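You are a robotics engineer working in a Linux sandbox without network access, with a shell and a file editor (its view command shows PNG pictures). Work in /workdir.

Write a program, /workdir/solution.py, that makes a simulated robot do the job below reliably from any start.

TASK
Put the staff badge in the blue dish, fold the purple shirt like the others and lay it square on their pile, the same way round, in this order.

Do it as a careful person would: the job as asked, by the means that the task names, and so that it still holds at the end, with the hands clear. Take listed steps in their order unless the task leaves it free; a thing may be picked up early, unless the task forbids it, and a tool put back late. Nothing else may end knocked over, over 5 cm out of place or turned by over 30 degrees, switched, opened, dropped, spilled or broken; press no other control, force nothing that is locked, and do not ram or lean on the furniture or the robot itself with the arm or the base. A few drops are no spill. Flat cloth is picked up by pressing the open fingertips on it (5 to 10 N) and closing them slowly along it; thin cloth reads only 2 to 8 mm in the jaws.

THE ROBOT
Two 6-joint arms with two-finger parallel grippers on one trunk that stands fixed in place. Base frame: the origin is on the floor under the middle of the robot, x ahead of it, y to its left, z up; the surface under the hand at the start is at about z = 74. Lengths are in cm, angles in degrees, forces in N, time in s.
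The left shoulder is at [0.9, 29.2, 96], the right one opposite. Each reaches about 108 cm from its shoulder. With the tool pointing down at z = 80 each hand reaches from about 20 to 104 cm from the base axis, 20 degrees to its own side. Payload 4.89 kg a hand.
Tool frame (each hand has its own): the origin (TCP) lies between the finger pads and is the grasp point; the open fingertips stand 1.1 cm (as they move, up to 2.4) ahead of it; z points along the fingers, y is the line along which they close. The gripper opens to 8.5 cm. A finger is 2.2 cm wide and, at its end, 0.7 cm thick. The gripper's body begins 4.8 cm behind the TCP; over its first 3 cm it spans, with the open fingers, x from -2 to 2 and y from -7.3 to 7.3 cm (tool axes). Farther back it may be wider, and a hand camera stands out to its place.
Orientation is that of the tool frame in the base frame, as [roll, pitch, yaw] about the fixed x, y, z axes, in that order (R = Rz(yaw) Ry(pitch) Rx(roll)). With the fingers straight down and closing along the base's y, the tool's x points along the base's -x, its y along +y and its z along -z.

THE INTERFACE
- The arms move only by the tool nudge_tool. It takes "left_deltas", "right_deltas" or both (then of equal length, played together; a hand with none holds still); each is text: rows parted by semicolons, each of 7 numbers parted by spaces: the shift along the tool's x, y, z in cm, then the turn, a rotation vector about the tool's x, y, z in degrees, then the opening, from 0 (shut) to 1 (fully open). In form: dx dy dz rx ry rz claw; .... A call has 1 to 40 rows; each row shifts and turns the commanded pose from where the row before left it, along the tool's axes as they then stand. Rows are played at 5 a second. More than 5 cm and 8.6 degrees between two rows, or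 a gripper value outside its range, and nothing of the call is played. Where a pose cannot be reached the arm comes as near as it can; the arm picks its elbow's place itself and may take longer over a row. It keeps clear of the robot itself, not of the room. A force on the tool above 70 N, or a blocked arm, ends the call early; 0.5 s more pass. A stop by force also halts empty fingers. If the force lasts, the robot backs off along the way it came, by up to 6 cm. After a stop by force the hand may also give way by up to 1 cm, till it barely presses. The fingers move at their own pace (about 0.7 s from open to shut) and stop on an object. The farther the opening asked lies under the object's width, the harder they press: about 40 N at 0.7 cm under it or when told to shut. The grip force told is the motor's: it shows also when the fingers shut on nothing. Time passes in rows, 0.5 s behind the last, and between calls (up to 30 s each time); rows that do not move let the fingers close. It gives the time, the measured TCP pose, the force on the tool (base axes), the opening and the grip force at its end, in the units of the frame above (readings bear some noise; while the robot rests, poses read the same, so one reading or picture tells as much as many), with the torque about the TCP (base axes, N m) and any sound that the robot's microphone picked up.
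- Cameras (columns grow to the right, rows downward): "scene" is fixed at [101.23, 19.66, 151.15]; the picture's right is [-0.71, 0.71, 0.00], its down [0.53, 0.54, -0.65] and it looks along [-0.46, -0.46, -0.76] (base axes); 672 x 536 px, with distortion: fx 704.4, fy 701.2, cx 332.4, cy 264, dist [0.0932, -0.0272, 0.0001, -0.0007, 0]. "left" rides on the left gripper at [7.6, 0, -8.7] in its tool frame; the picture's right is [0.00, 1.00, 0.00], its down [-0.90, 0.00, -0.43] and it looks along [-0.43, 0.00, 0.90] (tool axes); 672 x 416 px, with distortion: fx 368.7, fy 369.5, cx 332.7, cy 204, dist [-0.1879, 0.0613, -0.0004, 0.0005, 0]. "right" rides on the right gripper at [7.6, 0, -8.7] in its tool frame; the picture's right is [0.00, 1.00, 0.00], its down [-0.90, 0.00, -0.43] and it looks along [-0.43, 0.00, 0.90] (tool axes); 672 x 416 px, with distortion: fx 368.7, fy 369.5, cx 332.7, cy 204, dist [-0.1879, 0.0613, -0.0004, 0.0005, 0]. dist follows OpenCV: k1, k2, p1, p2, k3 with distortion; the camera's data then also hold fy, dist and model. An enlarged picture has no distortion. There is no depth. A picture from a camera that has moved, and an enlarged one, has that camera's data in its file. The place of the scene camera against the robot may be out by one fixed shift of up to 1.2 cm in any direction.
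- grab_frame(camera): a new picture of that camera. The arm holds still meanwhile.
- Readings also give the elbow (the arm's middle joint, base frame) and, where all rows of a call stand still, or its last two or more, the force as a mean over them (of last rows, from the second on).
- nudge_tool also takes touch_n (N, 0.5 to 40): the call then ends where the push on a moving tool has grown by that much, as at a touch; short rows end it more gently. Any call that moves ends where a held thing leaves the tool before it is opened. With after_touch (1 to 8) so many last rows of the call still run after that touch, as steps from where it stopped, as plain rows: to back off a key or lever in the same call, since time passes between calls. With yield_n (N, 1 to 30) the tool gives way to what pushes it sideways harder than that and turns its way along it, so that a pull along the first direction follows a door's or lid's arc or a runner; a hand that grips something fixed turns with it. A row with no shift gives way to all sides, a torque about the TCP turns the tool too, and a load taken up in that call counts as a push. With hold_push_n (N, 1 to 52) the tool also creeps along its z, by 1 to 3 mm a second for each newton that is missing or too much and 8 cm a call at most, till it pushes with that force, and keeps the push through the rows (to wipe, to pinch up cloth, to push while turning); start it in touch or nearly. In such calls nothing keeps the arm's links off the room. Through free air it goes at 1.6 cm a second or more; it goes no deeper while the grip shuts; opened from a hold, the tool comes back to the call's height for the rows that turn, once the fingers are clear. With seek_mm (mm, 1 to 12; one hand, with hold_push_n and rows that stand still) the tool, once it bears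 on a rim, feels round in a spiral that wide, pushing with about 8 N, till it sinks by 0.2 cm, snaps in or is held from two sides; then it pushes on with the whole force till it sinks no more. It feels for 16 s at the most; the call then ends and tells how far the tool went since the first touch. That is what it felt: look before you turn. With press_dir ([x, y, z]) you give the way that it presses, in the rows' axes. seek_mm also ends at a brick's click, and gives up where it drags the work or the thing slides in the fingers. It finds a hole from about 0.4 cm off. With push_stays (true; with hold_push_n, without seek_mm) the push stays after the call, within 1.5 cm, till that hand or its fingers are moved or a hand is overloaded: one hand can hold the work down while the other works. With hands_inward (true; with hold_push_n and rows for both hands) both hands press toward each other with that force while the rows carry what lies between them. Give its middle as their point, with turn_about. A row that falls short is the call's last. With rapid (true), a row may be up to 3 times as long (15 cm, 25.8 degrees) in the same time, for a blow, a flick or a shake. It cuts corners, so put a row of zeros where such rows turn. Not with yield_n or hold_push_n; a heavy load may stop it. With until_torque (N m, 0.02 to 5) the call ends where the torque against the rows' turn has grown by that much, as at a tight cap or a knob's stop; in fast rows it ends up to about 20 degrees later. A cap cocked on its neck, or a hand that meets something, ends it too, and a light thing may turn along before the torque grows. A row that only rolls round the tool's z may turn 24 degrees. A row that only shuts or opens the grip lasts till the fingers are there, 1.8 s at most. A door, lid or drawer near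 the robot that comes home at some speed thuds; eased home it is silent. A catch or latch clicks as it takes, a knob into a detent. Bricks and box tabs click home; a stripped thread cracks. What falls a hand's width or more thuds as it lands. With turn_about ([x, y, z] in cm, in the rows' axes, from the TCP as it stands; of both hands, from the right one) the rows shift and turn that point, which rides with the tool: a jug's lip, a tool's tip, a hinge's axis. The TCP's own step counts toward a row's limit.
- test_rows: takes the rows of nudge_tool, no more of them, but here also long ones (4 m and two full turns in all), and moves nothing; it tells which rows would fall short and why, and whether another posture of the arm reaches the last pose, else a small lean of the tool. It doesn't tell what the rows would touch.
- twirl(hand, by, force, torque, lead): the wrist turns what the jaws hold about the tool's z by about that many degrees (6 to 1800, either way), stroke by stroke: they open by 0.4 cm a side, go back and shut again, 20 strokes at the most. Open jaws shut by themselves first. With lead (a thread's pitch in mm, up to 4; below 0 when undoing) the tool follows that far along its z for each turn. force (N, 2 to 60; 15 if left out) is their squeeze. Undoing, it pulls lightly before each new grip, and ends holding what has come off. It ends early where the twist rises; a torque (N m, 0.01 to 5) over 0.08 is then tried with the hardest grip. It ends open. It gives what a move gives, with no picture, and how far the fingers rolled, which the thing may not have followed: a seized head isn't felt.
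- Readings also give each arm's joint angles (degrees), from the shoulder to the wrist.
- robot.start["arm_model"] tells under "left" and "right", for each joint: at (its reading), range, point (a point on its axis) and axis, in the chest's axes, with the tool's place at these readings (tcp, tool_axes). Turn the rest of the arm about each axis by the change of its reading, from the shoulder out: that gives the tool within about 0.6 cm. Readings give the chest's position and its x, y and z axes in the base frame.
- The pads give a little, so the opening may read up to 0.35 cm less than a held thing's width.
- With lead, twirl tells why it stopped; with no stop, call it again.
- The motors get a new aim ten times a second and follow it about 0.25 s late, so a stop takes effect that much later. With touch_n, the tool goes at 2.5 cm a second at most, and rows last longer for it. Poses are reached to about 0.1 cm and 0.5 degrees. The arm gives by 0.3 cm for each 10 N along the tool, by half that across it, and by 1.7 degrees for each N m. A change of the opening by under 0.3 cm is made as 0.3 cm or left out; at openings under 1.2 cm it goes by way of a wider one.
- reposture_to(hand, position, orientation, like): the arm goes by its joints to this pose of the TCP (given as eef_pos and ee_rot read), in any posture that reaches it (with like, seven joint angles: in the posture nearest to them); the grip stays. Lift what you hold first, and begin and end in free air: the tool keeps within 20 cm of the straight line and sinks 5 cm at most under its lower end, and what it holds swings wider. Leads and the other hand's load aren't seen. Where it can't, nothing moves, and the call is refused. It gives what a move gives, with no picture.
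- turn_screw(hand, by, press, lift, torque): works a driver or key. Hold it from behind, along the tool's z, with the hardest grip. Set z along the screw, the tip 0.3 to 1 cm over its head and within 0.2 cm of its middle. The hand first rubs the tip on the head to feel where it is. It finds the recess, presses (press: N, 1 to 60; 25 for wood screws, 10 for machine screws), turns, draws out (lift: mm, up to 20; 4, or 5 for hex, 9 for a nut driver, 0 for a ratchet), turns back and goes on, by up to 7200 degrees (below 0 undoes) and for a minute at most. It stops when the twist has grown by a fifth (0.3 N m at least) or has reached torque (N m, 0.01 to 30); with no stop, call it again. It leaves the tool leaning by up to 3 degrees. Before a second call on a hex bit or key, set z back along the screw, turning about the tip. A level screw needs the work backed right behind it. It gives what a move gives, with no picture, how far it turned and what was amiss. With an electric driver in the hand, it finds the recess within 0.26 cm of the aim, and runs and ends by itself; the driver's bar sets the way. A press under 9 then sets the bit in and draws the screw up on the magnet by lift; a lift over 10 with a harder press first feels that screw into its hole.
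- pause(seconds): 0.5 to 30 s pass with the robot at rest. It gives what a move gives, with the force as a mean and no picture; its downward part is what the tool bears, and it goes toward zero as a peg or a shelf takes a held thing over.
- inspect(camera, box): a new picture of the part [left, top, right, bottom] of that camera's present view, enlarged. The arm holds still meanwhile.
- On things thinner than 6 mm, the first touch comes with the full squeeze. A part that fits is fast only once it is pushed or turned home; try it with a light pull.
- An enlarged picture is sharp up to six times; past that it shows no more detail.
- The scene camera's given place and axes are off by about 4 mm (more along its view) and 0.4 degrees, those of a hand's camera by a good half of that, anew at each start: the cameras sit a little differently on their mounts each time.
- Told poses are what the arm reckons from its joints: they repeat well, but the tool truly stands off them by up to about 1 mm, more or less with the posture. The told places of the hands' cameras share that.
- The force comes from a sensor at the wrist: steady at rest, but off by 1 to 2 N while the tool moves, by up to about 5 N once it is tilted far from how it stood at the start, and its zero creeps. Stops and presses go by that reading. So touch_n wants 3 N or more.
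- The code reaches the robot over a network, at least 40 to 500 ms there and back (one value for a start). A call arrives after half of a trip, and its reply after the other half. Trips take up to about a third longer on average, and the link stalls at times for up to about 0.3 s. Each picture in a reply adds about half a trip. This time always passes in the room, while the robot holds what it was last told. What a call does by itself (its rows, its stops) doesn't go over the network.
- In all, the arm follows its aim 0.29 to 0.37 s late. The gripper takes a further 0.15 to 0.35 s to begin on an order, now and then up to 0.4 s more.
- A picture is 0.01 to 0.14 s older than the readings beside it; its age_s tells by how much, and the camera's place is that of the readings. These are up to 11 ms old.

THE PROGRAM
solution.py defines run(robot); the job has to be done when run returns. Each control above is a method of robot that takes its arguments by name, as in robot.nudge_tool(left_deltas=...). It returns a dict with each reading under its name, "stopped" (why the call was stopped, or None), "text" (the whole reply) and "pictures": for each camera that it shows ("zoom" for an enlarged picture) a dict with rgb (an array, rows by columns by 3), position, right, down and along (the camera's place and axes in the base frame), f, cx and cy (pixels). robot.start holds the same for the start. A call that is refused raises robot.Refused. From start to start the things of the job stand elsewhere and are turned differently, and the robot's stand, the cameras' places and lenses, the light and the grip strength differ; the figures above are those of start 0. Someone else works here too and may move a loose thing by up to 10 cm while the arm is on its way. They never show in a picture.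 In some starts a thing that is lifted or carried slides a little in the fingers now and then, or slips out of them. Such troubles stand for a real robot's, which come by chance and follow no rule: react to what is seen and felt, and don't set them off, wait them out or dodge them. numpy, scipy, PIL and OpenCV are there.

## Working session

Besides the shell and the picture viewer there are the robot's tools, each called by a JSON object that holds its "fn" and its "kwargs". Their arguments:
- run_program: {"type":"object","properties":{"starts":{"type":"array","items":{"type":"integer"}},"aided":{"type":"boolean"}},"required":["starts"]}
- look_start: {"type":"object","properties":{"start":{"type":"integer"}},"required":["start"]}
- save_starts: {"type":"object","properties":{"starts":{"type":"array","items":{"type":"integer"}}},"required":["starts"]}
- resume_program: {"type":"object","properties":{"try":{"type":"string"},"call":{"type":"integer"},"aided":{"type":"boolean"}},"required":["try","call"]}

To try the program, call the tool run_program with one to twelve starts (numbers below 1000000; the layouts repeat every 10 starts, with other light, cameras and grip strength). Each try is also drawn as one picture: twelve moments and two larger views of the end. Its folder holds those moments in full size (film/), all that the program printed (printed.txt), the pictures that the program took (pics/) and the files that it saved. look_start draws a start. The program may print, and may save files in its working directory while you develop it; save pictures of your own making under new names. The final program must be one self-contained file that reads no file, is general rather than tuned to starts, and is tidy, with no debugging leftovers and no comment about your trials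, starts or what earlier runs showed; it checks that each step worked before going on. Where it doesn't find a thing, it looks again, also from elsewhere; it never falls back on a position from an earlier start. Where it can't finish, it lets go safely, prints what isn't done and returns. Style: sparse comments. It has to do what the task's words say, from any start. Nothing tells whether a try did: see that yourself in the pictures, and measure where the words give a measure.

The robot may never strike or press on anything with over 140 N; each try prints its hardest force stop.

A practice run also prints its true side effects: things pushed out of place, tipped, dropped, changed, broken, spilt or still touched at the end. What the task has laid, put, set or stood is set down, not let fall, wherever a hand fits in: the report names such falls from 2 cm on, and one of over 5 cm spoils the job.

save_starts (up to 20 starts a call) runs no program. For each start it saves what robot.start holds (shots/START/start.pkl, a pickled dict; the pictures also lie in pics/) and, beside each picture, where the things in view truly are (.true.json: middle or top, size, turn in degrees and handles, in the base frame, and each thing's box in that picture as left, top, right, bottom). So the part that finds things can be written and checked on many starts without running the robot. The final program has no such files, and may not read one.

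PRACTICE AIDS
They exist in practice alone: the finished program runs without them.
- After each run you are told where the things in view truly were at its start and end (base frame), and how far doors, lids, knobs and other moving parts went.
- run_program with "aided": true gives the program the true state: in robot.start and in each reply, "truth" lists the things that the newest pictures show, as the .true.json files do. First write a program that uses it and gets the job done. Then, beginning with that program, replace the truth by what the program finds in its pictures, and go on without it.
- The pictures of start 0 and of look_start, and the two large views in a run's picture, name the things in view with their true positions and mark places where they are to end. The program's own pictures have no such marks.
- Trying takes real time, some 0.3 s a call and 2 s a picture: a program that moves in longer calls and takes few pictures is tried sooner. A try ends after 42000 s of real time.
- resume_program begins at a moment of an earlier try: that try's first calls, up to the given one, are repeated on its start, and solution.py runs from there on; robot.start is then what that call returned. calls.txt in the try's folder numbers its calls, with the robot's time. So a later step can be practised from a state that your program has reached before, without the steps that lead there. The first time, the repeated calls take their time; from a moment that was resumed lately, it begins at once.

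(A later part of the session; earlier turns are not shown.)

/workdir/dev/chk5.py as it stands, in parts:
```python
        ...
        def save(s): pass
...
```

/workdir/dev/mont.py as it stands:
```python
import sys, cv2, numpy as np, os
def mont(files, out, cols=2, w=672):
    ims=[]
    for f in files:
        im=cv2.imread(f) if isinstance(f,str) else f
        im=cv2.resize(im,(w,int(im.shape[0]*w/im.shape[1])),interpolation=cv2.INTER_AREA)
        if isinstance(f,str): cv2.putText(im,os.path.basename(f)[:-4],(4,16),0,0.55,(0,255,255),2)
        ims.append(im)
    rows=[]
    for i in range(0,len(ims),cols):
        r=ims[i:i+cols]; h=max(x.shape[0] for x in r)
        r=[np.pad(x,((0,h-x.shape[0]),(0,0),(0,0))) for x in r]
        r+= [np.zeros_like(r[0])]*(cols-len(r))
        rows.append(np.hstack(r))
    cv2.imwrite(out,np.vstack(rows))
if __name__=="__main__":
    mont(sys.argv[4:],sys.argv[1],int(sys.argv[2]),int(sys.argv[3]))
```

```bash
cd /workdir/dev; sed -n 292,325p job.py; cat ../runs/020_start42/printed.txt | cut -c1-260; ls ../runs/020_start42 ../runs/020_start42/film ../runs/020_start42/pics | head -90
```

```text
        return {h: first((facing(heading, lean, -SIDE[h] * roll) for heading in (0, -10, -20, 10, -30, -40, 20)),
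                         lambda r: score(h, r)) for h in HANDS}

    def take_cuffs(self):
        need(self.pick_shirt(), "the shirt could not be picked up")
        ends = self.hang("right")
        lobes = [e for e in ends[1:] if e.point[2] < ends[0].point[2] + 15]
        need(lobes, "no cuff hangs free")
        need(self.catch("left", max(lobes, key=lambda e: np.linalg.norm((e.point - ends[0].point)[:2]))), "no cuff was caught")

    def choose_lane(self, shift=0.0):
        a = math.radians(self.dish.yaw)
        dish = self.dish.mid[1] + (self.dish.long * abs(math.sin(a)) + self.dish.short * abs(math.cos(a))) / 2
        self.lane = self.beside_pile - np.clip((self.beside_pile - dish) / 2 + 1.5, 26.5, 29) + shift

    def lay_hem(self):
        """From the cuffs: lays the hem over the front edge and drops the rest behind it."""
        e, length = self.edge, 44.8
        self.choose_lane(2.5)
        rots = self.leaning(55, [(e - 8, 41, 36), (e + 18, 30, 36), (e + 12, 60, 37)])
        self.carry(self.pair(e + 12, 60, 30, rots))
        self.go(self.pair(e + 12, 60, 38, rots), step=0.4, touch_n=3.5)
        half = (self.tip("left")[1] - self.tip("right")[1]) / 2 - 0.8
        self.note("span", 2 * half)
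        self.carry(self.pair(e - 4, 58, half, rots), self.pair(e - 8, 56, half, rots, step=2), self.pair(e - 8, length, half, rots, step=3))
        self.note("hem down")
        low = self.leaning(45, [(e + 31, 7, DROP_HALF), (e + 32.5, 22, half - 1)])
        self.carry(self.pair(e + 5, length, half, rots), self.pair(e + 19, 36.5, half, rots),
                   self.pair(e + 32.5, 25, half - 1, low), self.pair(e + 31, 7, DROP_HALF, low), step=3.5)
        self.go({h: (self.pos[h] + 0.5 * UP, None, 5.0) for h in HANDS}, {h: (self.pos[h] + 2 * UP,) for h in HANDS} | {"rows": 3},
                {h: (self.pos[h] + vec(-6, 0, 16),) for h in HANDS})
        self.choose_lane()

    def front_pictures(self, hands):
variant {'DEEP': 14, 'DROP_HALF': 19, 'SPAN': 26.8, 'LEAN': 0}
#7 t16 r44 edge 64.8 || l (63.8 1.3 71.9) w0.00 F(-1.0 -0.4 0.0) | r (60.4 -21.0 126.8) w8.51 F(-0.4 0.3 0.4)
#10 t21 r57 survey 74.0 64.9 -63.3 77.1 ((84.0 23.7) 35.0 27.2 1.5 0.9) (89.7 -24.4) || l (76.1 23.2 117.5) w8.48 F(-0.2 -0.6 0.4) | r (60.4 -21.0 126.8) w8.51 F(0.0 1.1 0.0)
#13 t27 r72 badge ((76.8 -7.5) 6.0 3.5 -28.2 1.0) 30 || l (76.1 23.2 117.5) w8.48 F(0.3 -0.6 -0.2) | r (69.2 -3.0 87.1) w6.64 F(-1.2 0.1 1.0)
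#19 t38 r103 dish ((82.4 -46.6) 12.1 9.4 20.6 1.0) (82.0 -45.5 77.2) || l (76.1 23.2 117.5) w8.48 F(-0.4 -0.1 0.2) | r (78.7 -36.2 85.8) w3.40 F(-0.5 0.8 -0.3)
#24 t46 r129 placed ((82.4 -46.7) 5.7 3.5 -69.4 1.0) ((82.4 -46.6) 12.1 9.2 20.9 1.0) || l (76.1 23.3 117.5) w8.48 F(0.1 -0.8 -0.2) | r (79.2 -38.1 87.7) w8.51 F(-0.2 0.8 -1.0)
lane -17.10974059907439
#26 t50 r143 lobes ((84.2 -15.5)) (83.4 -14.4) || l (76.1 23.2 117.5) w8.48 F(0.2 -0.4 -0.3) | r (77.9 -16.4 113.8) w8.51 F(0.6 1.3 0.1)
#37 t71 r1427 tips (((61.5 -12.7 100.5) 4.5 -107.7) ((73.4 -11.0 107.7) 1.2 -92.4)) || l (53.2 15.3 118.6) w8.48 F(-3.0 3.1 2.8) | r (66.1 -7.0 169.8) w0.40 F(-2.7 -1.7 -0.4)
#39 t75 r1660 catch (73.2 -11.0 107.5) (-3.5 1.8) (73.3 -11.7 111.3) || l (73.7 -1.2 116.3) w8.48 F(-2.6 1.8 0.9) | r (66.1 -7.0 169.9) w0.40 F(-2.7 -0.6 0.1)
#43 t85 r2431 span 62.3 || l (76.9 17.3 133.9) w0.32 F(-1.0 -1.0 1.1) | r (76.9 -46.6 134.1) w0.40 F(-0.8 3.3 0.3)
#44 t88 r2696 hem down || l (56.9 16.6 118.9) w0.32 F(-0.4 0.8 1.0) | r (56.9 -45.7 118.7) w0.40 F(-1.2 1.7 0.3)
    SLOW #45 448 s
#49 t100 r3380 hem {left:(1.9 -12.0), right:(-36.1 -12.0)} || l (48.8 -1.4 91.5) w8.51 F(-0.1 1.9 1.3) | r (48.8 -32.8 91.5) w8.51 F(-0.7 0.2 0.3)
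TROUBLE the hem does not lie at the table's edge
    true own ((95.5 12.1 78.1) (82.8 -14.6 75.0) (94.2 -40.8 75.5) (94.8 4.5 83.0)) neck (89.7 -17.3 74.6) top 85.9
#50 t100 r3382 end || l (48.8 -1.4 91.5) w8.51 F(-0.1 1.9 1.3) | r (48.8 -32.8 91.5) w8.51 F(-0.7 0.2 0.3)
../runs/020_start42:
calls.txt
film
film.png
pics
printed.txt
solution.py

../runs/020_start42/film:
00_0s.png
01_13s.png
02_21s.png
03_32s.png
04_44s.png
05_50s.png
06_64s.png
07_69s.png
08_83s.png
09_94s.png
10_100s.png
11_100s.png

../runs/020_start42/pics:
000_left.json
000_left.png
000_right.json
000_right.png
000_scene.json
000_scene.png
002_left.json
002_left.png
003_right.json
003_right.png
013_left.json
013_left.png
017_right.json
017_right.png
025_right.json
025_right.png
031_right.json
031_right.png
034_right.json
034_right.png
043_left.json
043_left.png
046_left.json
046_left.png
048_left.json
048_left.png
051_left.json
051_left.png
064_left.json
064_left.png
065_right.json
065_right.png
066_scene.json
066_scene.png
```

View /workdir/runs/020_start42/film.png

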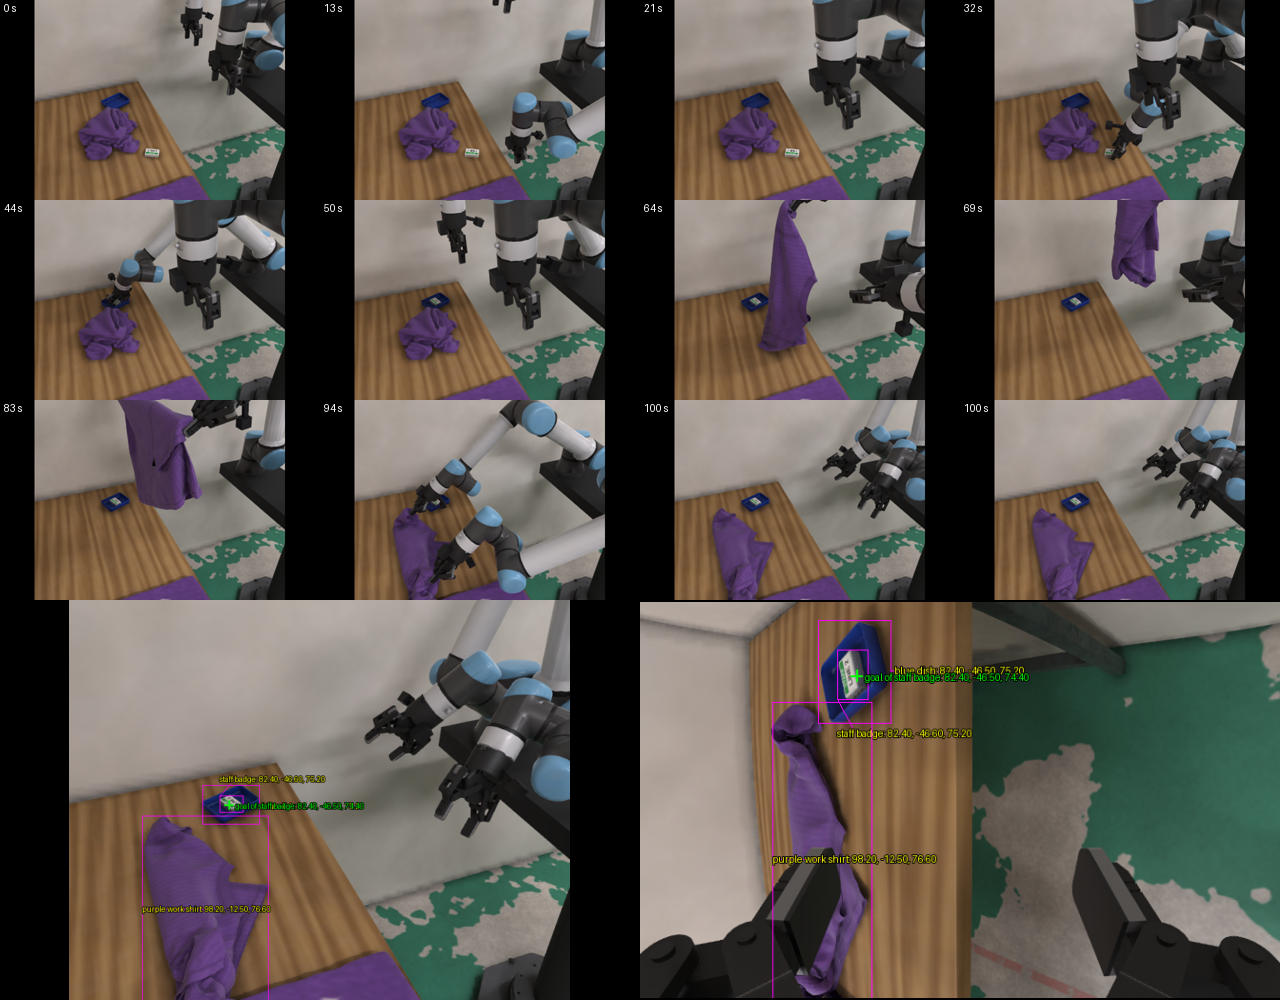

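```bash
cd /workdir/runs; for s in 40 41 43 44 45 46 47 48 49; do echo == $s; grep -E "tips|catch|span|hem \{|edge grasp|overhangs|outline|drawn| rim" 020_start$s/printed.txt | sed 's/||.*//' | cut -c1-200; done
```

```text
== 40
#37 t67 r1363 tips (((65.5 -16.5 100.8) 7.5 -101.8) ((73.4 -3.4 107.5) 5.5 -93.2)) 
#39 t70 r1533 catch (73.4 -3.4 107.5) (-2.0 1.0) (74.7 -4.2 111.1) 
#43 t80 r2379 span 63.3 
#49 t94 r3296 hem {left:(6.2 2.3), right:(-33.8 2.6)} 
#50 t100 r3459 edge grasp 
#60 t119 r4359 overhangs (10.6 10.3 10.3 8.8 7.8 5.6 5.1 2.0 -7.8) (5.9 5.1) 
#63 t124 r4373 rim 24.5 25.8 
#75 t151 r5517 outline 13.8 12.8 23.5 25.5 
#83 t167 r6106 outline 13.2 16.8 13.2 25.5 
#91 t190 r7205 drawn 13.2 18.5 1.0 6.4 
== 41
#38 t78 r1538 tips (((61.1 -11.4 100.1) 5.5 -69.2) ((74.9 -10.5 106.8) 3.8 -90.2)) 
#40 t81 r1755 catch (74.1 -10.5 106.5) (-3.0 0.8) (75.2 -11.2 110.4) 
#44 t91 r2670 span 62.4 
#50 t106 r3611 hem {left:(4.9 4.6), right:(-36.6 6.1)} 
#52 t114 r3837 edge grasp 
#62 t135 r4959 overhangs (9.1 9.6 9.3 7.8 6.3 4.6 3.3 3.6 -0.5) (5.9 3.3) 
#65 t141 r4972 rim 23.8 26.8 
#77 t170 r6277 outline 14.2 6.0 14.8 26.8 
#85 t194 r7328 drawn 14.2 19.4 -0.1 6.6 
== 43
#38 t67 r1737 tips (((66.3 -15.5 101.2) 9.0 -82.7) ((73.5 -4.3 108.1) 9.0 -69.7)) 
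#40 t69 r1885 catch (73.3 -4.4 108.2) (-2.0 1.5) (75.0 -4.5 111.7) 
#44 t79 r2644 span 62.1 
#51 t94 r3508 hem {left:(-7.5 4.8), right:(-46.7 3.8)} 
#53 t101 r3736 edge grasp 
#63 t120 r4743 overhangs (11.3 9.8 9.6 8.8 8.1 6.3 6.1 2.0 -7.0) (-6.0 5.8) 
#66 t126 r4759 rim 25.2 26.5 
#78 t153 r6063 outline 13.8 5.8 22.8 26.5 
#86 t168 r6610 outline 12.5 17.8 13.0 26.5 
#94 t190 r7516 drawn 12.5 19.0 0.5 5.3 
== 44
#37 t80 r1604 tips (((59.8 -10.7 100.2) 5.5 -71.1) ((75.6 -9.6 106.6) 3.8 -89.5)) 
#39 t83 r1802 catch (74.9 -9.6 106.2) (-3.5 0.5) (75.5 -10.3 110.2) 
#43 t95 r2605 span 63.4 
#50 t111 r3543 hem {left:(-3.6 3.8), right:(-42.6 2.1)} 
#51 t118 r3688 edge grasp 
#61 t140 r4810 overhangs (9.8 9.3 9.3 8.1 6.8 5.3 4.8 1.1 0.5) (-2.8 4.8) 
#64 t146 r4825 rim 23.8 27.3 
#76 t178 r6345 outline 13.5 8.2 14.5 26.8 
#84 t202 r7430 drawn 13.5 19.6 0.3 6.9 
== 45
#38 t74 r1883 tips (((66.0 -16.0 101.4) 9.0 -101.3) ((73.6 -6.9 109.3) 8.0 -92.1)) 
#40 t78 r2212 catch (72.9 -6.9 109.2) (-2.8 1.2) (74.2 -7.6 112.9) 
#44 t88 r3284 span 61.2 
#50 t104 r3998 hem {left:(6.3 1.8), right:(-32.2 2.8)} 
#51 t110 r4119 edge grasp 
#61 t130 r5217 overhangs (6.8 6.8 6.3 5.6 5.1 4.6 4.8 2.0 -12.0) (6.8 4.8) 
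#64 t135 r5232 rim 23.8 27.5 
#76 t164 r6572 outline 14.1 7.8 21.5 27.3 
#84 t180 r7092 outline 12.2 15.8 12.2 27.3 
#92 t204 r8335 drawn 12.2 17.4 -0.3 5.4 
== 46
#37 t66 r1384 tips (((61.0 -13.5 101.1) 5.5 -107.9) ((73.8 -4.6 107.4) 6.0 -69.4)) 
#39 t68 r1540 catch (74.2 -4.4 107.2) (-1.2 1.5) (76.0 -4.5 111.0) 
#43 t78 r2296 span 62.4 
#50 t93 r3297 hem {left:(-4.4 2.1), right:(-43.1 2.1)} 
#51 t98 r3469 edge grasp 
#61 t116 r4294 overhangs (10.1 9.6 9.3 8.1 6.6 4.8 5.6 4.1 -12.0) (-3.6 5.6) 
#64 t122 r4308 rim 23.6 26.3 
#76 t149 r5502 outline 14.0 5.8 22.8 26.0 
#84 t164 r6033 outline 12.5 15.0 12.8 25.8 
#92 t186 r7103 drawn 12.5 19.0 -0.1 6.4 
== 47
#50 t88 r1478 tips (((63.9 -16.5 99.7) 9.0 -103.8) ((73.4 -6.3 107.0) 6.5 -93.0)) 
#52 t91 r1679 catch (73.2 -6.3 106.8) (-2.0 1.0) (74.8 -7.1 110.6) 
#56 t100 r2391 span 63.4 
#62 t115 r3308 hem {left:(0.6 5.3), right:(-38.9 3.3)} 
#64 t121 r3547 edge grasp 
#74 t139 r4423 overhangs (10.3 10.1 10.1 9.1 7.8 6.3 6.1 1.8 -8.0) (-0.2 5.8) 
#77 t145 r4437 rim 25.2 26.5 
#89 t172 r5701 outline 14.0 9.2 19.2 26.8 
#97 t187 r6240 outline 13.2 20.5 13.2 27.0 
#105 t209 r7295 drawn 13.2 18.6 -0.2 5.6 
== 48
#37 t75 r1597 tips (((63.2 -16.5 100.5) 7.8 -104.1) ((73.5 -3.7 107.2) 6.0 -92.6)) 
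#39 t78 r1854 catch (73.5 -3.7 107.2) (-2.2 1.0) (74.6 -4.4 110.8) 
#43 t89 r2651 span 63.0 
#50 t105 r3572 hem {left:(-4.5 2.6), right:(-43.8 2.3)} 
#51 t112 r3772 edge grasp 
#61 t132 r4787 overhangs (10.8 10.3 10.3 8.8 7.6 5.6 3.8 3.8 -2.2) (-4.3 3.8) 
#64 t137 r4801 rim 23.5 27.1 
#76 t165 r6063 outline 14.0 6.0 18.3 26.8 
#84 t181 r6731 outline 12.3 16.0 12.3 26.3 
#92 t204 r7819 drawn 12.3 18.3 0.2 5.8 
== 49
#38 t68 r1522 tips (((69.9 -16.3 101.8) 9.0 -61.5) ((72.9 -2.9 108.8) 9.0 -70.4)) 
#40 t70 r1693 catch (72.9 -2.9 108.8) (-2.2 1.5) (74.1 -3.2 112.4) 
#44 t80 r2542 span 62.6 
#50 t94 r3393 hem {left:(-3.5 2.3), right:(-42.5 2.8)} 
#51 t99 r3562 edge grasp 
#61 t118 r4502 overhangs (8.8 8.6 8.3 6.6 5.6 4.1 4.3 4.1 -1.5) (-2.5 4.3) 
#64 t124 r4517 rim 24.2 26.8 
#76 t149 r5751 outline 14.0 5.2 17.8 26.5 
#84 t164 r6303 outline 11.5 8.8 11.8 26.5 
#92 t186 r7450 drawn 11.5 17.0 0.4 6.7 
```

```bash
cd /workdir/runs; for s in 40 41 42 43 44 45 46 47 48 49; do grep -E "span" 020_start$s/printed.txt | cut -c1-200; done; cd ../dev; cat st.py; cat > /tmp/mm.py <<'E'
import sys
from PIL import Image
fs=sys.argv[3:]; cols=int(sys.argv[1]); w=int(sys.argv[2])
ims=[Image.open(f).convert('RGB') for f in fs]
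ims=[i.resize((w,int(i.height*w/i.width))) for i in ims]
h=max(i.height for i in ims)
M=Image.new('RGB',(cols*w,h*((len(ims)+cols-1)//cols)))
for k,i in enumerate(ims): M.paste(i,((k%cols)*w,(k//cols)*h))
M.save('/workdir/tmp/m.png')
E
cp /tmp/mm.py mm.py; P=../runs/020_start42; python3 mm.py 3 600 $P/pics/043_left.png $P/pics/046_left.png $P/pics/048_left.png $P/pics/051_left.png $P/film/07_69s.png $P/film/08_83s.png
```

```text
#43 t80 r2379 span 63.3 || l (72.0 20.4 134.0) w0.23 F(-1.7 -1.9 -5.3) | r (72.0 -44.5 134.1) w0.36 F(-1.7 5.5 -2.0)
#44 t91 r2670 span 62.4 || l (72.0 19.9 133.8) w0.25 F(-0.3 -5.3 0.5) | r (72.1 -44.1 134.1) w0.53 F(0.2 5.2 -0.4)
#43 t85 r2431 span 62.3 || l (76.9 17.3 133.9) w0.32 F(-1.0 -1.0 1.1) | r (76.9 -46.6 134.1) w0.40 F(-0.8 3.3 0.3)
#44 t79 r2644 span 62.1 || l (76.9 7.4 134.0) w0.23 F(0.3 -4.8 -1.8) | r (76.9 -56.3 134.0) w0.43 F(0.0 2.7 -2.1)
#43 t95 r2605 span 63.4 || l (72.0 11.7 133.9) w0.24 F(-0.7 -2.9 0.1) | r (71.9 -53.3 134.0) w0.64 F(-0.7 1.4 -1.4)
#44 t88 r3284 span 61.2 || l (72.1 20.7 134.0) w0.23 F(0.1 -4.1 -1.2) | r (72.1 -42.1 134.0) w0.46 F(-0.6 1.8 -0.5)
#43 t78 r2296 span 62.4 || l (72.0 10.4 134.0) w0.23 F(0.4 -1.9 -3.4) | r (72.1 -53.6 134.1) w0.49 F(-1.6 1.9 1.9)
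#56 t100 r2391 span 63.4 || l (77.0 15.3 133.9) w0.24 F(0.1 -1.0 -0.8) | r (77.1 -49.8 134.2) w0.48 F(-2.0 0.5 -1.9)
#43 t89 r2651 span 63.0 || l (72.0 10.0 134.1) w0.27 F(-1.5 -1.8 0.2) | r (72.2 -54.6 134.2) w0.44 F(-0.3 6.2 -0.9)
#44 t80 r2542 span 62.6 || l (72.0 11.6 134.0) w0.23 F(0.6 -4.2 -2.0) | r (72.0 -52.6 134.2) w0.40 F(1.5 2.9 -2.2)
import sys,glob
from cam import *
from mont import mont
OFF={0:(0,0),1:(0,0),5:(0,0),2:(5,-5),7:(5,-5),3:(5,-15),4:(0,-10),6:(0,-10),8:(0,-10),9:(0,-10)}
# st.py run cam idx(neg) cols width [raw]
ims=[]
for d in sorted(glob.glob('../runs/%s_start*'%sys.argv[1])):
    n=int(d.split('start')[-1]); ox,oy=OFF[n%10]
    fs=sorted(glob.glob(d+'/pics/*_%s.png'%sys.argv[2]))
    for k in sys.argv[3].split(','):
        f=fs[int(k)]
        im=cv2.imread(f) if len(sys.argv)>6 else ortho(load(f),75,50+ox,105+ox,-50+oy,22+oy,8)[:,:,::-1].copy()
        cv2.putText(im,"%d %s"%(n,f[-13:-4]),(30,40),0,1,(0,255,255),2)
        ims.append(im)
mont(ims,'../tmp/m.png',int(sys.argv[4]),int(sys.argv[5]))
```

View /workdir/tmp/m.png

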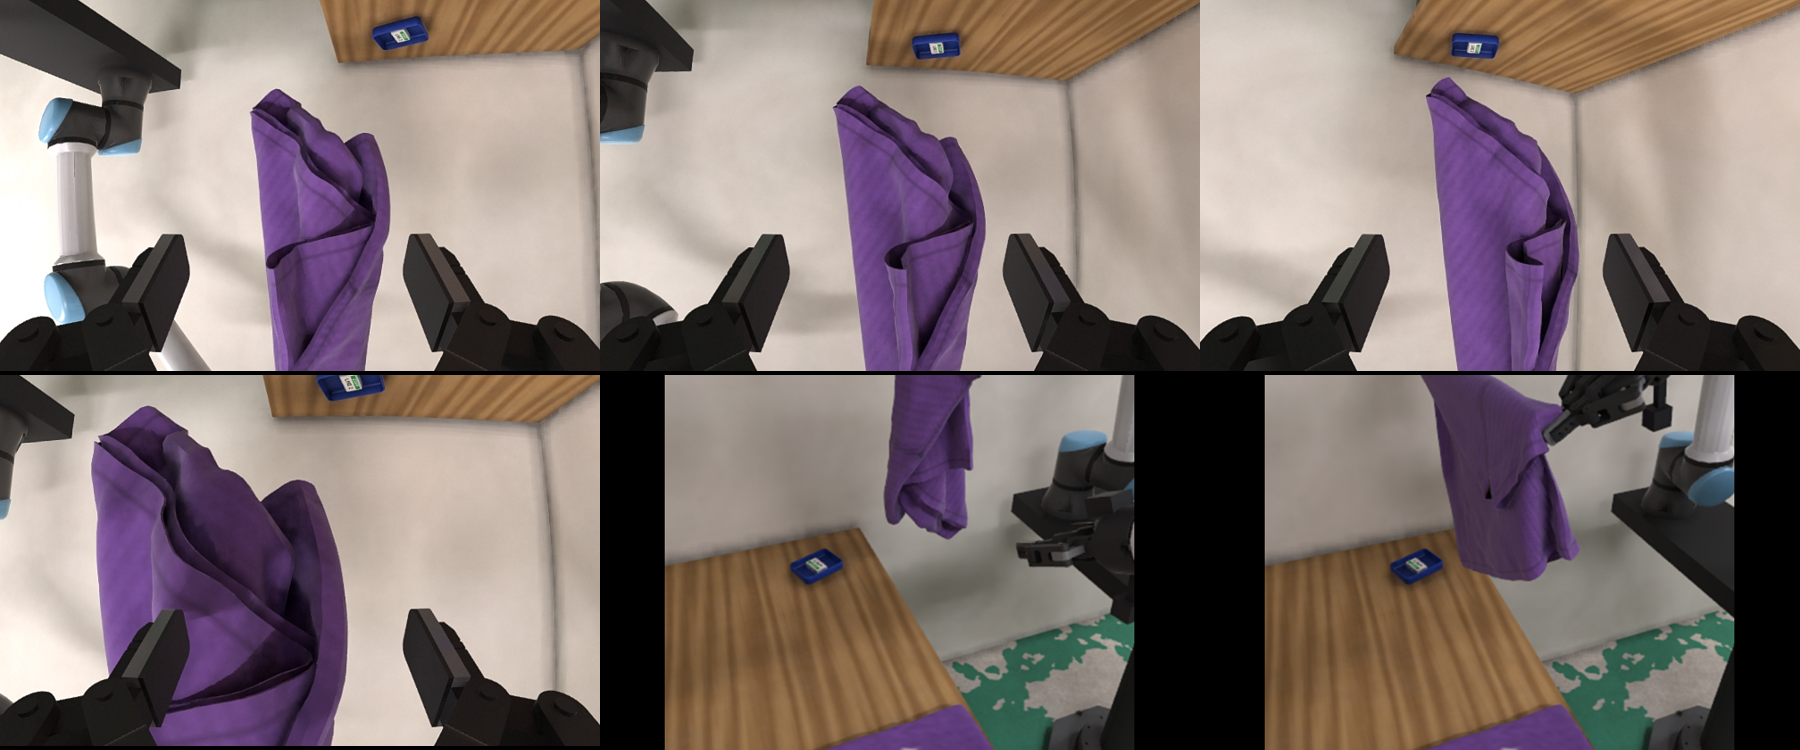

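```bash
cd /workdir/runs; for s in 40 41 45 46; do echo == $s; grep -E "^lane|variant" 020_start$s/printed.txt;  sed -n '/hem hang/,$p' 020_start$s/printed.txt | sed 's/ F([^)]*)//g' | cut -c1-170; done
```

```text
== 40
variant {'DEEP': 0, 'DROP_HALF': 19, 'SPAN': 25.8, 'LEAN': 0}
lane -14.550100475277613
#51 t104 r3677 hem hang || l (64.0 5.6 141.9) w0.27 | r (63.9 -34.5 142.0) w0.27
    true own ((61.4 7.5 142.2) (63.2 -36.7 142.2) (72.3 -35.6 87.0) (62.7 11.0 86.8)) neck (64.6 -14.3 76.2) top 143.3
#53 t108 r3825 edge contact || l (64.9 5.5 132.0) w0.27 | r (64.9 -34.7 131.9) w0.27
    true own ((62.4 7.4 132.1) (64.3 -36.9 132.1) (69.2 -36.0 76.3) (65.5 10.9 76.4)) neck (59.8 -14.0 66.3) top 133.2
#56 t115 r4185 hem laid || l (57.6 5.6 75.8) w0.27 | r (57.5 -34.5 75.9) w0.27
    true own ((55.3 7.9 76.0) (56.8 -36.7 76.2) (69.3 -36.1 74.1) (67.3 10.1 74.1)) neck (57.9 -13.7 64.6) top 78.0
    SHORT #58 right (49.0 -34.5 81.9) (50.8 -34.5 80.6)
#60 t119 r4359 overhangs (10.6 10.3 10.3 8.8 7.8 5.6 5.1 2.0 -7.8) (5.9 5.1) || l (43.8 1.1 91.6) w8.53 | r (52.7 -34.5 79.3) w3.00
#63 t124 r4373 rim 24.5 25.8 || l (43.8 17.1 91.5) w8.53 | r (65.1 -4.5 106.0) w8.53
#66 t137 r4733 pressed || l (59.3 5.9 74.4) w0.36 | r (83.3 9.0 74.4) w4.03
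#67 t139 r4850 corner || l (59.3 5.9 74.4) w0.36 | r (83.4 8.9 74.5) w0.40
    true own ((56.3 7.1 74.1) (57.7 -36.4 72.2) (69.3 -36.1 74.1) (66.9 10.3 74.1)) neck (58.2 -13.3 64.3) top 77.8
#70 t146 r5301 folded || l (59.4 -6.7 76.2) w0.36 | r (83.5 -8.7 76.3) w0.36
    true own ((57.4 -8.4 78.6) (57.7 -36.4 72.2) (69.3 -36.1 74.1) (71.6 8.6 75.3)) neck (57.7 -12.9 64.8) top 78.9
    SHORT #73 left (41.6 13.3 91.8) (47.1 -0.4 83.6)
    SHORT #73 right (81.4 -16.4 94.9) (81.4 -16.4 86.9)
#75 t151 r5517 outline 13.8 12.8 23.5 25.5 || l (49.3 -0.4 82.8) w2.44 | r (65.1 -4.5 106.0) w8.48
#78 t159 r5737 sleeve || l (49.3 -0.4 82.8) w2.44 | r (73.7 6.8 74.3) w0.36
    true own ((55.6 -9.5 75.0) (57.7 -36.4 72.2) (69.3 -36.1 74.1) (73.4 9.0 74.1)) neck (57.8 -13.0 64.6) top 79.1
#83 t167 r6106 outline 13.2 16.8 13.2 25.5 || l (49.3 -0.4 82.8) w2.44 | r (65.0 -4.5 106.1) w8.53
#86 t176 r6211 pressed || l (49.3 -0.4 82.8) w2.44 | r (83.1 -2.8 74.8) w5.35
#91 t190 r7205 drawn 13.2 18.5 1.0 6.4 || l (63.7 4.2 90.6) w6.09 | r (92.2 -3.1 77.0) w0.63
    true own ((64.0 -3.7 75.2) (59.9 -28.6 76.7) (69.2 -35.7 74.1) (83.7 -13.9 76.0)) neck (58.8 -4.3 73.2) top 79.8
#94 t194 r7496 pressed || l (66.5 2.4 74.9) w5.80 | r (92.2 -3.1 77.0) w0.63
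#95 t196 r7693 crease || l (66.5 2.1 74.4) w0.61 | r (92.2 -3.1 77.0) w0.63
    true own ((64.1 -2.2 75.2) (59.6 -27.9 76.6) (69.1 -35.7 74.1) (83.7 -13.8 76.0)) neck (59.1 -3.3 73.8) top 79.5
#98 t201 r8012 lifted || l (57.7 -9.3 111.8) w0.61 | r (83.1 -13.7 111.8) w0.63
    true own ((55.1 -12.5 106.5) (53.5 -13.1 81.5) (61.9 -19.1 74.1) (73.0 -16.4 100.2)) neck (52.1 -7.4 104.8) top 115.9
#102 t209 r8561 swung || l (89.8 27.1 128.1) w0.53 | r (64.2 26.5 128.1) w0.63
    true own ((90.0 31.5 117.6) (93.1 32.2 97.6) (86.6 28.5 84.7) (71.1 33.6 112.5)) neck (95.1 28.7 121.8) top 130.5
#106 t218 r9213 draped || l (89.4 39.5 79.5) w0.53 | r (63.8 38.8 79.6) w0.63
    true own ((89.8 31.9 78.0) (93.2 21.8 78.4) (86.5 29.1 78.0) (72.4 29.7 78.8)) neck (95.8 33.9 78.1) top 82.9
    true own ((89.8 31.9 78.1) (93.1 21.8 78.5) (86.5 29.1 78.0) (72.4 29.6 78.8)) neck (95.8 33.7 78.1) top 82.7
    final {'centre': [77.6, 28.5, 79.3], 'top_z': 82.7} pile ((79.1 28.6) 35.0 26.9 1.4 0.9)
#116 t243 r9554 end || l (50.0 30.3 87.4) w8.48 | r (57.9 -25.0 103.9) w8.53
== 41
variant {'DEEP': 14, 'DROP_HALF': 19, 'SPAN': 25.8, 'LEAN': 15}
lane -14.642932038126723
#53 t118 r4052 hem hang || l (63.9 6.2 141.9) w0.40 | r (64.2 -35.3 141.9) w0.31
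    true own ((61.2 8.0 142.5) (62.7 -37.1 142.5) (69.3 -31.9 89.7) (62.9 10.4 88.4)) neck (61.9 -15.2 78.8) top 143.9
#55 t124 r4304 edge contact || l (70.0 6.1 128.4) w0.40 | r (70.0 -35.4 128.4) w0.31
    true own ((67.3 7.9 129.0) (68.6 -37.3 129.0) (69.2 -34.8 75.1) (60.6 9.3 76.1)) neck (58.9 -15.7 66.7) top 130.4
#58 t131 r4743 hem laid || l (60.7 6.1 75.8) w0.40 | r (60.8 -35.5 75.8) w0.31
    true own ((58.0 8.0 76.6) (59.4 -37.3 76.5) (70.2 -35.8 74.1) (62.0 9.3 75.2)) neck (58.2 -15.9 66.2) top 78.0
#62 t135 r4959 overhangs (9.1 9.6 9.3 7.8 6.3 4.6 3.3 3.6 -0.5) (5.9 3.3) || l (43.9 1.0 91.5) w8.53 | r (54.2 -35.4 80.4) w3.01
#65 t141 r4972 rim 23.8 26.8 || l (43.9 17.1 91.5) w8.53 | r (65.3 -4.6 105.9) w8.53
#68 t154 r5258 pressed || l (59.5 5.9 74.4) w0.40 | r (84.4 8.1 74.4) w3.97
#69 t156 r5432 corner || l (59.5 5.9 74.4) w0.40 | r (84.4 8.0 74.5) w0.28
    true own ((55.9 8.8 75.3) (58.0 -37.7 74.1) (70.2 -35.8 74.1) (60.9 9.2 75.1)) neck (57.8 -14.9 66.5) top 77.7
    SLOW #71 331 s
#72 t163 r6030 folded || l (59.5 -6.5 76.3) w0.40 | r (84.5 -7.4 76.3) w0.28
    true own ((55.7 -8.9 76.8) (58.0 -37.7 74.1) (70.2 -35.8 74.1) (62.0 -9.6 75.7)) neck (58.0 -14.8 66.8) top 79.2
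    SHORT #75 left (41.7 13.6 91.9) (46.6 1.1 84.5)
    SHORT #75 right (82.4 -15.1 94.8) (82.4 -15.1 88.8)
#77 t170 r6277 outline 14.2 6.0 14.8 26.8 || l (48.9 1.1 83.7) w2.48 | r (66.3 -4.7 106.2) w8.53
#80 t179 r6393 pressed || l (48.9 1.1 83.7) w2.48 | r (84.4 -2.0 74.8) w5.36
#85 t194 r7328 drawn 14.2 19.4 -0.1 6.6 || l (63.9 5.1 90.4) w6.01 | r (92.3 -2.3 77.0) w0.68
    true own ((63.9 -1.4 75.2) (59.7 -31.0 75.2) (71.2 -34.0 74.1) (69.7 -3.6 75.3)) neck (58.4 -7.5 72.6) top 79.4
#88 t200 r7624 pressed || l (66.6 3.0 74.9) w5.74 | r (92.3 -2.3 77.0) w0.68
#89 t202 r7772 crease || l (66.7 2.8 74.7) w0.68 | r (92.3 -2.3 77.0) w0.68
    true own ((64.2 0.1 75.3) (59.5 -30.4 75.1) (71.2 -33.9 74.1) (69.5 -3.3 75.1)) neck (58.5 -6.4 73.3) top 80.0
#92 t206 r8182 lifted || l (57.9 -8.4 111.8) w0.65 | r (83.2 -13.0 111.9) w0.65
    true own ((55.7 -9.6 110.5) (54.9 -11.1 76.9) (67.2 -19.6 74.1) (58.9 -12.6 109.7)) neck (51.9 -6.3 99.8) top 117.0
#96 t216 r8827 swung || l (89.4 27.4 128.0) w0.65 | r (63.7 26.9 128.1) w0.65
    true own ((91.3 29.2 124.8) (92.9 29.8 93.5) (85.0 26.8 81.5) (81.5 34.6 113.7)) neck (95.9 27.9 118.2) top 131.7
#100 t228 r9646 draped || l (89.1 39.9 79.5) w0.68 | r (63.5 39.3 79.5) w0.65
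    true own ((90.5 36.7 78.1) (92.1 26.4 78.1) (84.8 29.1 78.0) (81.9 33.1 79.1)) neck (96.2 29.6 78.1) top 83.2
    true own ((90.5 36.7 78.0) (92.1 26.4 78.1) (84.8 29.1 78.0) (81.8 33.0 79.1)) neck (96.3 29.5 78.1) top 82.8
    final {'centre': [77.8, 29.4, 79.3], 'top_z': 82.8} pile ((78.8 28.8) 35.2 27.4 1.2 0.9)
#110 t251 r9925 end || l (49.6 30.5 87.3) w8.53 | r (58.0 -25.1 103.8) w8.53
== 45
variant {'DEEP': 14, 'DROP_HALF': 19, 'SPAN': 26.8, 'LEAN': 15}
lane -13.20092629105459
#52 t114 r4330 hem hang || l (63.9 6.0 142.0) w0.30 | r (63.8 -32.4 142.0) w0.23
    true own ((61.4 8.0 142.3) (63.6 -34.3 139.9) (66.7 -32.4 86.9) (63.1 11.3 87.4)) neck (64.7 -14.6 77.1) top 143.5
#54 t119 r4609 edge contact || l (70.0 6.1 131.4) w0.30 | r (70.0 -32.5 131.5) w0.23
    true own ((67.5 8.0 131.7) (69.9 -34.4 129.3) (69.4 -30.7 76.2) (63.3 10.4 77.4)) neck (59.6 -14.8 67.9) top 133.0
#57 t126 r5039 hem laid || l (57.3 6.2 76.0) w0.30 | r (57.4 -32.5 75.9) w0.23
    true own ((55.0 8.3 76.4) (57.2 -34.3 73.6) (72.1 -31.5 74.1) (65.3 8.0 75.5)) neck (57.9 -15.0 67.6) top 79.4
    SHORT #59 right (48.9 -32.5 81.8) (50.0 -32.5 81.1)
#61 t130 r5217 overhangs (6.8 6.8 6.3 5.6 5.1 4.6 4.8 2.0 -12.0) (6.8 4.8) || l (43.9 2.5 91.6) w8.51 | r (52.0 -32.5 79.7) w3.04
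#64 t135 r5232 rim 23.8 27.5 || l (43.8 18.4 91.4) w8.51 | r (64.9 -3.2 106.1) w8.51
#67 t148 r5622 pressed || l (59.4 6.7 74.5) w0.42 | r (85.2 9.5 74.5) w3.99
#68 t150 r5751 corner || l (59.4 6.7 74.5) w0.42 | r (85.3 9.5 74.6) w0.30
    true own ((56.8 8.7 75.4) (58.3 -35.3 71.4) (72.1 -31.5 74.1) (64.7 8.2 75.2)) neck (58.3 -14.4 67.5) top 79.4
#71 t157 r6319 folded || l (59.4 -4.8 76.4) w0.42 | r (85.2 -6.3 76.4) w0.27
    true own ((56.8 -7.2 77.3) (58.3 -35.3 71.4) (72.1 -31.5 74.1) (65.8 6.5 74.3)) neck (58.9 -14.2 68.0) top 79.4
    SHORT #74 left (41.6 15.2 91.9) (47.1 1.6 83.8)
    SHORT #74 right (83.1 -14.1 94.9) (83.2 -14.2 86.9)
#76 t164 r6572 outline 14.1 7.8 21.5 27.3 || l (49.3 1.6 83.0) w2.47 | r (67.2 -3.1 106.1) w8.47
#79 t172 r6757 sleeve || l (49.3 1.6 83.0) w2.47 | r (68.7 6.2 74.2) w0.46
    true own ((56.8 -7.8 75.8) (58.3 -35.3 71.4) (72.1 -31.5 74.1) (67.6 6.8 74.1)) neck (58.9 -14.4 67.6) top 79.6
#84 t180 r7092 outline 12.2 15.8 12.2 27.3 || l (49.3 1.6 83.0) w2.47 | r (66.7 -3.1 106.0) w8.51
#87 t191 r7235 pressed || l (49.3 1.6 83.0) w2.47 | r (85.0 -2.5 74.7) w5.32
    SLOW #91 375 s
#92 t204 r8335 drawn 12.2 17.4 -0.3 5.4 || l (62.6 4.5 90.5) w6.00 | r (92.1 -2.7 77.0) w0.65
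    true own ((64.0 -3.1 75.0) (57.9 -30.1 73.6) (72.8 -30.9 74.1) (76.3 -10.2 76.2)) neck (58.4 -6.9 73.6) top 79.7
#95 t209 r8732 pressed || l (65.3 2.5 74.9) w5.74 | r (92.1 -2.7 77.0) w0.65
#96 t211 r8881 crease || l (65.4 2.3 74.6) w0.80 | r (92.1 -2.7 77.0) w0.65
    true own ((63.9 -1.6 77.1) (58.0 -29.9 73.6) (72.8 -30.8 74.1) (76.3 -10.1 76.2)) neck (58.7 -6.6 73.8) top 79.7
#99 t216 r9322 lifted || l (56.7 -8.9 111.7) w0.76 | r (83.0 -13.6 111.7) w0.65
    true own ((55.8 -14.3 112.4) (53.6 -10.3 77.9) (68.6 -18.4 74.1) (67.1 -18.3 101.2)) neck (52.5 -6.9 100.5) top 115.9
    SLOW #101 434 s
#103 t225 r10022 swung || l (90.7 26.8 128.2) w0.72 | r (64.0 26.2 128.4) w0.65
    true own ((90.6 31.1 124.7) (94.4 29.7 95.0) (83.0 25.5 82.3) (77.9 33.4 112.2)) neck (95.6 26.2 118.4) top 130.9
#107 t236 r10380 draped || l (90.4 40.3 79.7) w0.72 | r (63.9 39.5 79.7) w0.65
    true own ((88.4 37.9 78.0) (93.9 25.8 78.1) (82.7 28.9 78.0) (77.2 29.3 79.1)) neck (96.0 30.2 78.1) top 83.0
    true own ((88.3 37.9 78.1) (93.9 25.8 78.1) (82.7 28.9 78.0) (77.2 29.1 79.1)) neck (96.0 30.1 78.1) top 82.6
    final {'centre': [78.3, 29.1, 79.2], 'top_z': 82.6} pile ((79.0 29.2) 35.0 27.0 1.3 0.9)
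#117 t261 r10520 end || l (49.8 30.9 87.5) w8.51 | r (58.0 -24.9 103.9) w8.51
== 46
variant {'DEEP': 0, 'DROP_HALF': 13, 'SPAN': 25.8, 'LEAN': 15}
lane -24.147843184170604
#52 t102 r3690 hem hang || l (64.0 -4.7 141.9) w0.33 | r (63.7 -43.4 142.0) w0.33
    true own ((61.3 -2.7 142.3) (63.3 -45.4 141.0) (67.8 -46.5 86.3) (62.0 -3.1 86.8)) neck (66.8 -23.4 76.0) top 143.5
#54 t106 r3823 edge contact || l (65.0 -4.8 132.3) w0.33 | r (65.0 -43.4 132.3) w0.33
    true own ((62.5 -2.6 132.7) (64.7 -45.5 131.2) (69.4 -43.0 76.5) (63.9 0.2 77.2)) neck (60.0 -23.4 66.7) top 134.0
#57 t113 r4150 hem laid || l (57.1 -4.9 75.8) w0.33 | r (56.9 -43.6 76.1) w0.33
    true own ((54.6 -2.4 76.4) (56.6 -45.6 75.0) (70.5 -44.0 74.1) (69.4 -2.5 74.3)) neck (57.8 -23.6 65.1) top 78.2
    WARN #58 right row 5/6 m -4.3 (48.4 -43.5 82.0) (-39.9 56.2 161.2 265.1 58.6 -115.6) spare 67.9 right -64.6
    SHORT #59 left (48.6 -4.9 81.8) (51.3 -4.9 79.9)
    SHORT #59 right (48.4 -43.5 82.0) (51.9 -43.6 79.6)
#61 t116 r4294 overhangs (10.1 9.6 9.3 8.1 6.6 4.8 5.6 4.1 -12.0) (-3.6 5.6) || l (44.0 -8.5 91.5) w8.51 | r (53.9 -43.6 78.2) w3.04
#64 t122 r4308 rim 23.6 26.3 || l (43.9 7.5 91.4) w8.51 | r (65.1 -14.2 106.0) w8.51
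#67 t134 r4711 pressed || l (59.4 -3.6 74.5) w0.40 | r (83.9 -1.5 74.3) w4.03
#68 t136 r4847 corner || l (59.4 -3.6 74.5) w0.40 | r (84.0 -1.5 74.3) w0.26
    true own ((56.9 -1.5 74.1) (57.2 -46.0 73.2) (70.5 -44.0 74.1) (68.9 -2.4 74.2)) neck (57.4 -23.2 65.2) top 78.1
#71 t143 r5290 folded || l (59.3 -16.3 76.3) w0.40 | r (84.0 -17.1 76.3) w0.23
    true own ((58.2 -18.8 78.7) (57.2 -46.0 73.2) (70.5 -44.0 74.1) (64.4 -4.0 75.0)) neck (58.1 -22.7 66.8) top 78.7
#76 t149 r5502 outline 14.0 5.8 22.8 26.0 || l (43.9 3.6 91.2) w2.48 | r (65.7 -14.1 106.2) w8.51
#79 t156 r5704 sleeve || l (43.8 3.6 91.2) w2.48 | r (66.8 -3.6 74.3) w0.59
    true own ((56.4 -20.2 74.6) (57.2 -46.0 73.2) (70.5 -44.0 74.1) (66.2 -3.3 74.0)) neck (58.3 -23.1 65.8) top 79.7
#84 t164 r6033 outline 12.5 15.0 12.8 25.8 || l (43.9 3.6 91.2) w2.48 | r (65.5 -14.1 106.0) w8.48
#87 t174 r6172 pressed || l (43.8 3.6 91.2) w2.48 | r (83.4 -13.2 74.8) w5.28
#92 t186 r7103 drawn 12.5 19.0 -0.1 6.4 || l (63.7 -6.1 90.5) w6.04 | r (92.2 -13.4 77.0) w0.69
    true own ((63.6 -12.6 76.3) (58.9 -39.0 74.9) (70.6 -44.0 74.1) (75.0 -21.6 76.1)) neck (58.7 -14.8 73.1) top 79.8
#95 t190 r7449 pressed || l (66.4 -6.8 74.8) w5.78 | r (92.2 -13.4 77.0) w0.69
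#96 t192 r7574 crease || l (66.4 -7.0 74.5) w0.92 | r (92.2 -13.4 77.0) w0.69
    true own ((64.3 -10.5 76.9) (58.8 -38.2 74.8) (70.5 -44.0 74.1) (75.1 -21.3 76.2)) neck (59.2 -13.8 73.7) top 79.8
#99 t196 r8033 lifted || l (57.5 -18.8 111.8) w0.73 | r (83.1 -23.4 111.7) w0.63
    true own ((54.3 -22.7 107.3) (55.3 -21.0 79.0) (65.6 -29.0 74.3) (67.1 -26.8 100.8)) neck (53.2 -15.3 102.2) top 116.3
    SLOW #101 468 s
    SLOW #102 346 s
#103 t205 r9030 swung || l (90.3 16.8 128.2) w0.73 | r (64.3 16.0 128.3) w0.63
    true own ((92.5 19.2 120.5) (92.6 19.2 95.5) (84.4 17.2 83.8) (78.5 23.5 111.2)) neck (95.2 15.7 120.1) top 131.0
#107 t214 r9700 draped || l (90.0 30.3 79.7) w0.73 | r (64.1 29.5 79.6) w0.69
    true own ((92.0 24.4 78.1) (92.1 13.2 78.1) (84.6 18.5 78.0) (79.2 15.7 78.4)) neck (96.0 22.3 78.5) top 82.7
    true own ((92.0 24.4 78.0) (92.1 13.1 78.0) (84.6 18.5 78.0) (79.2 15.6 78.4)) neck (96.0 22.0 78.1) top 82.1
    final {'centre': [77.8, 18.9, 79.3], 'top_z': 82.1} pile ((79.2 19.1) 35.0 27.2 1.3 0.9)
#117 t235 r9923 end || l (50.1 20.9 87.5) w8.48 | r (58.0 -25.0 103.9) w8.51
```

```bash
cd /workdir/runs; grep -h -E " span " */printed.txt | sed 's/.*span //; s/ F([^)]*)//g' | awk '{print $1, $7, $13}' | sort -k2 | tr '\n' ';'; ls 020_start40/pics | grep png | tr '\n' ' '
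```

```text
62.8 w0.23 w0.36;63.3 w0.23 w0.36;62.7 w0.23 w0.39;62.6 w0.23 w0.40;63.1 w0.23 w0.40;63.3 w0.23 w0.40;63.2 w0.23 w0.41;62.1 w0.23 w0.43;61.2 w0.23 w0.46;61.9 w0.23 w0.49;62.4 w0.23 w0.49;63.0 w0.24 w0.40;63.8 w0.24 w0.40;63.4 w0.24 w0.48;64.2 w0.24 w0.55;63.4 w0.24 w0.64;61.8 w0.25 w0.36;63.6 w0.25 w0.40;63.8 w0.25 w0.40;64.1 w0.25 w0.47;62.4 w0.25 w0.53;63.6 w0.25 w0.56;60.8 w0.26 w0.38;63.0 w0.27 w0.44;63.1 w0.27 w0.44;62.7 w0.27 w0.46;61.4 w0.28 w0.40;63.0 w0.29 w0.40;62.8 w0.29 w0.44;62.3 w0.29 w0.47;63.8 w0.32 w0.38;62.3 w0.32 w0.40;63.0 w0.32 w0.44;62.2 w0.40 w0.43;61.4 w0.83 w0.44;000_left.png 000_right.png 000_scene.png 002_left.png 003_right.png 013_left.png 017_right.png 024_right.png 031_right.png 033_right.png 043_left.png 045_left.png 047_left.png 050_left.png 063_left.png 064_right.png 068_scene.png 070_scene.png 074_scene.png 077_left.png 081_right.png 087_scene.png 090_scene.png 094_right.png 099_scene.png 103_right.png 114_left.png 115_scene.png 119_scene.png 122_scene.png 126_scene.png 130_scene.png 134_left.png 137_right.png 140_left.png 
```

```bash
cd /workdir/dev; python3 st.py 020 left -3 3 620 raw; cp ../tmp/m.png ../tmp/m1.png; python3 st.py 020 right -1 3 620 raw; cp ../tmp/m.png ../tmp/m2.png;
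```

```text
(no output)
```

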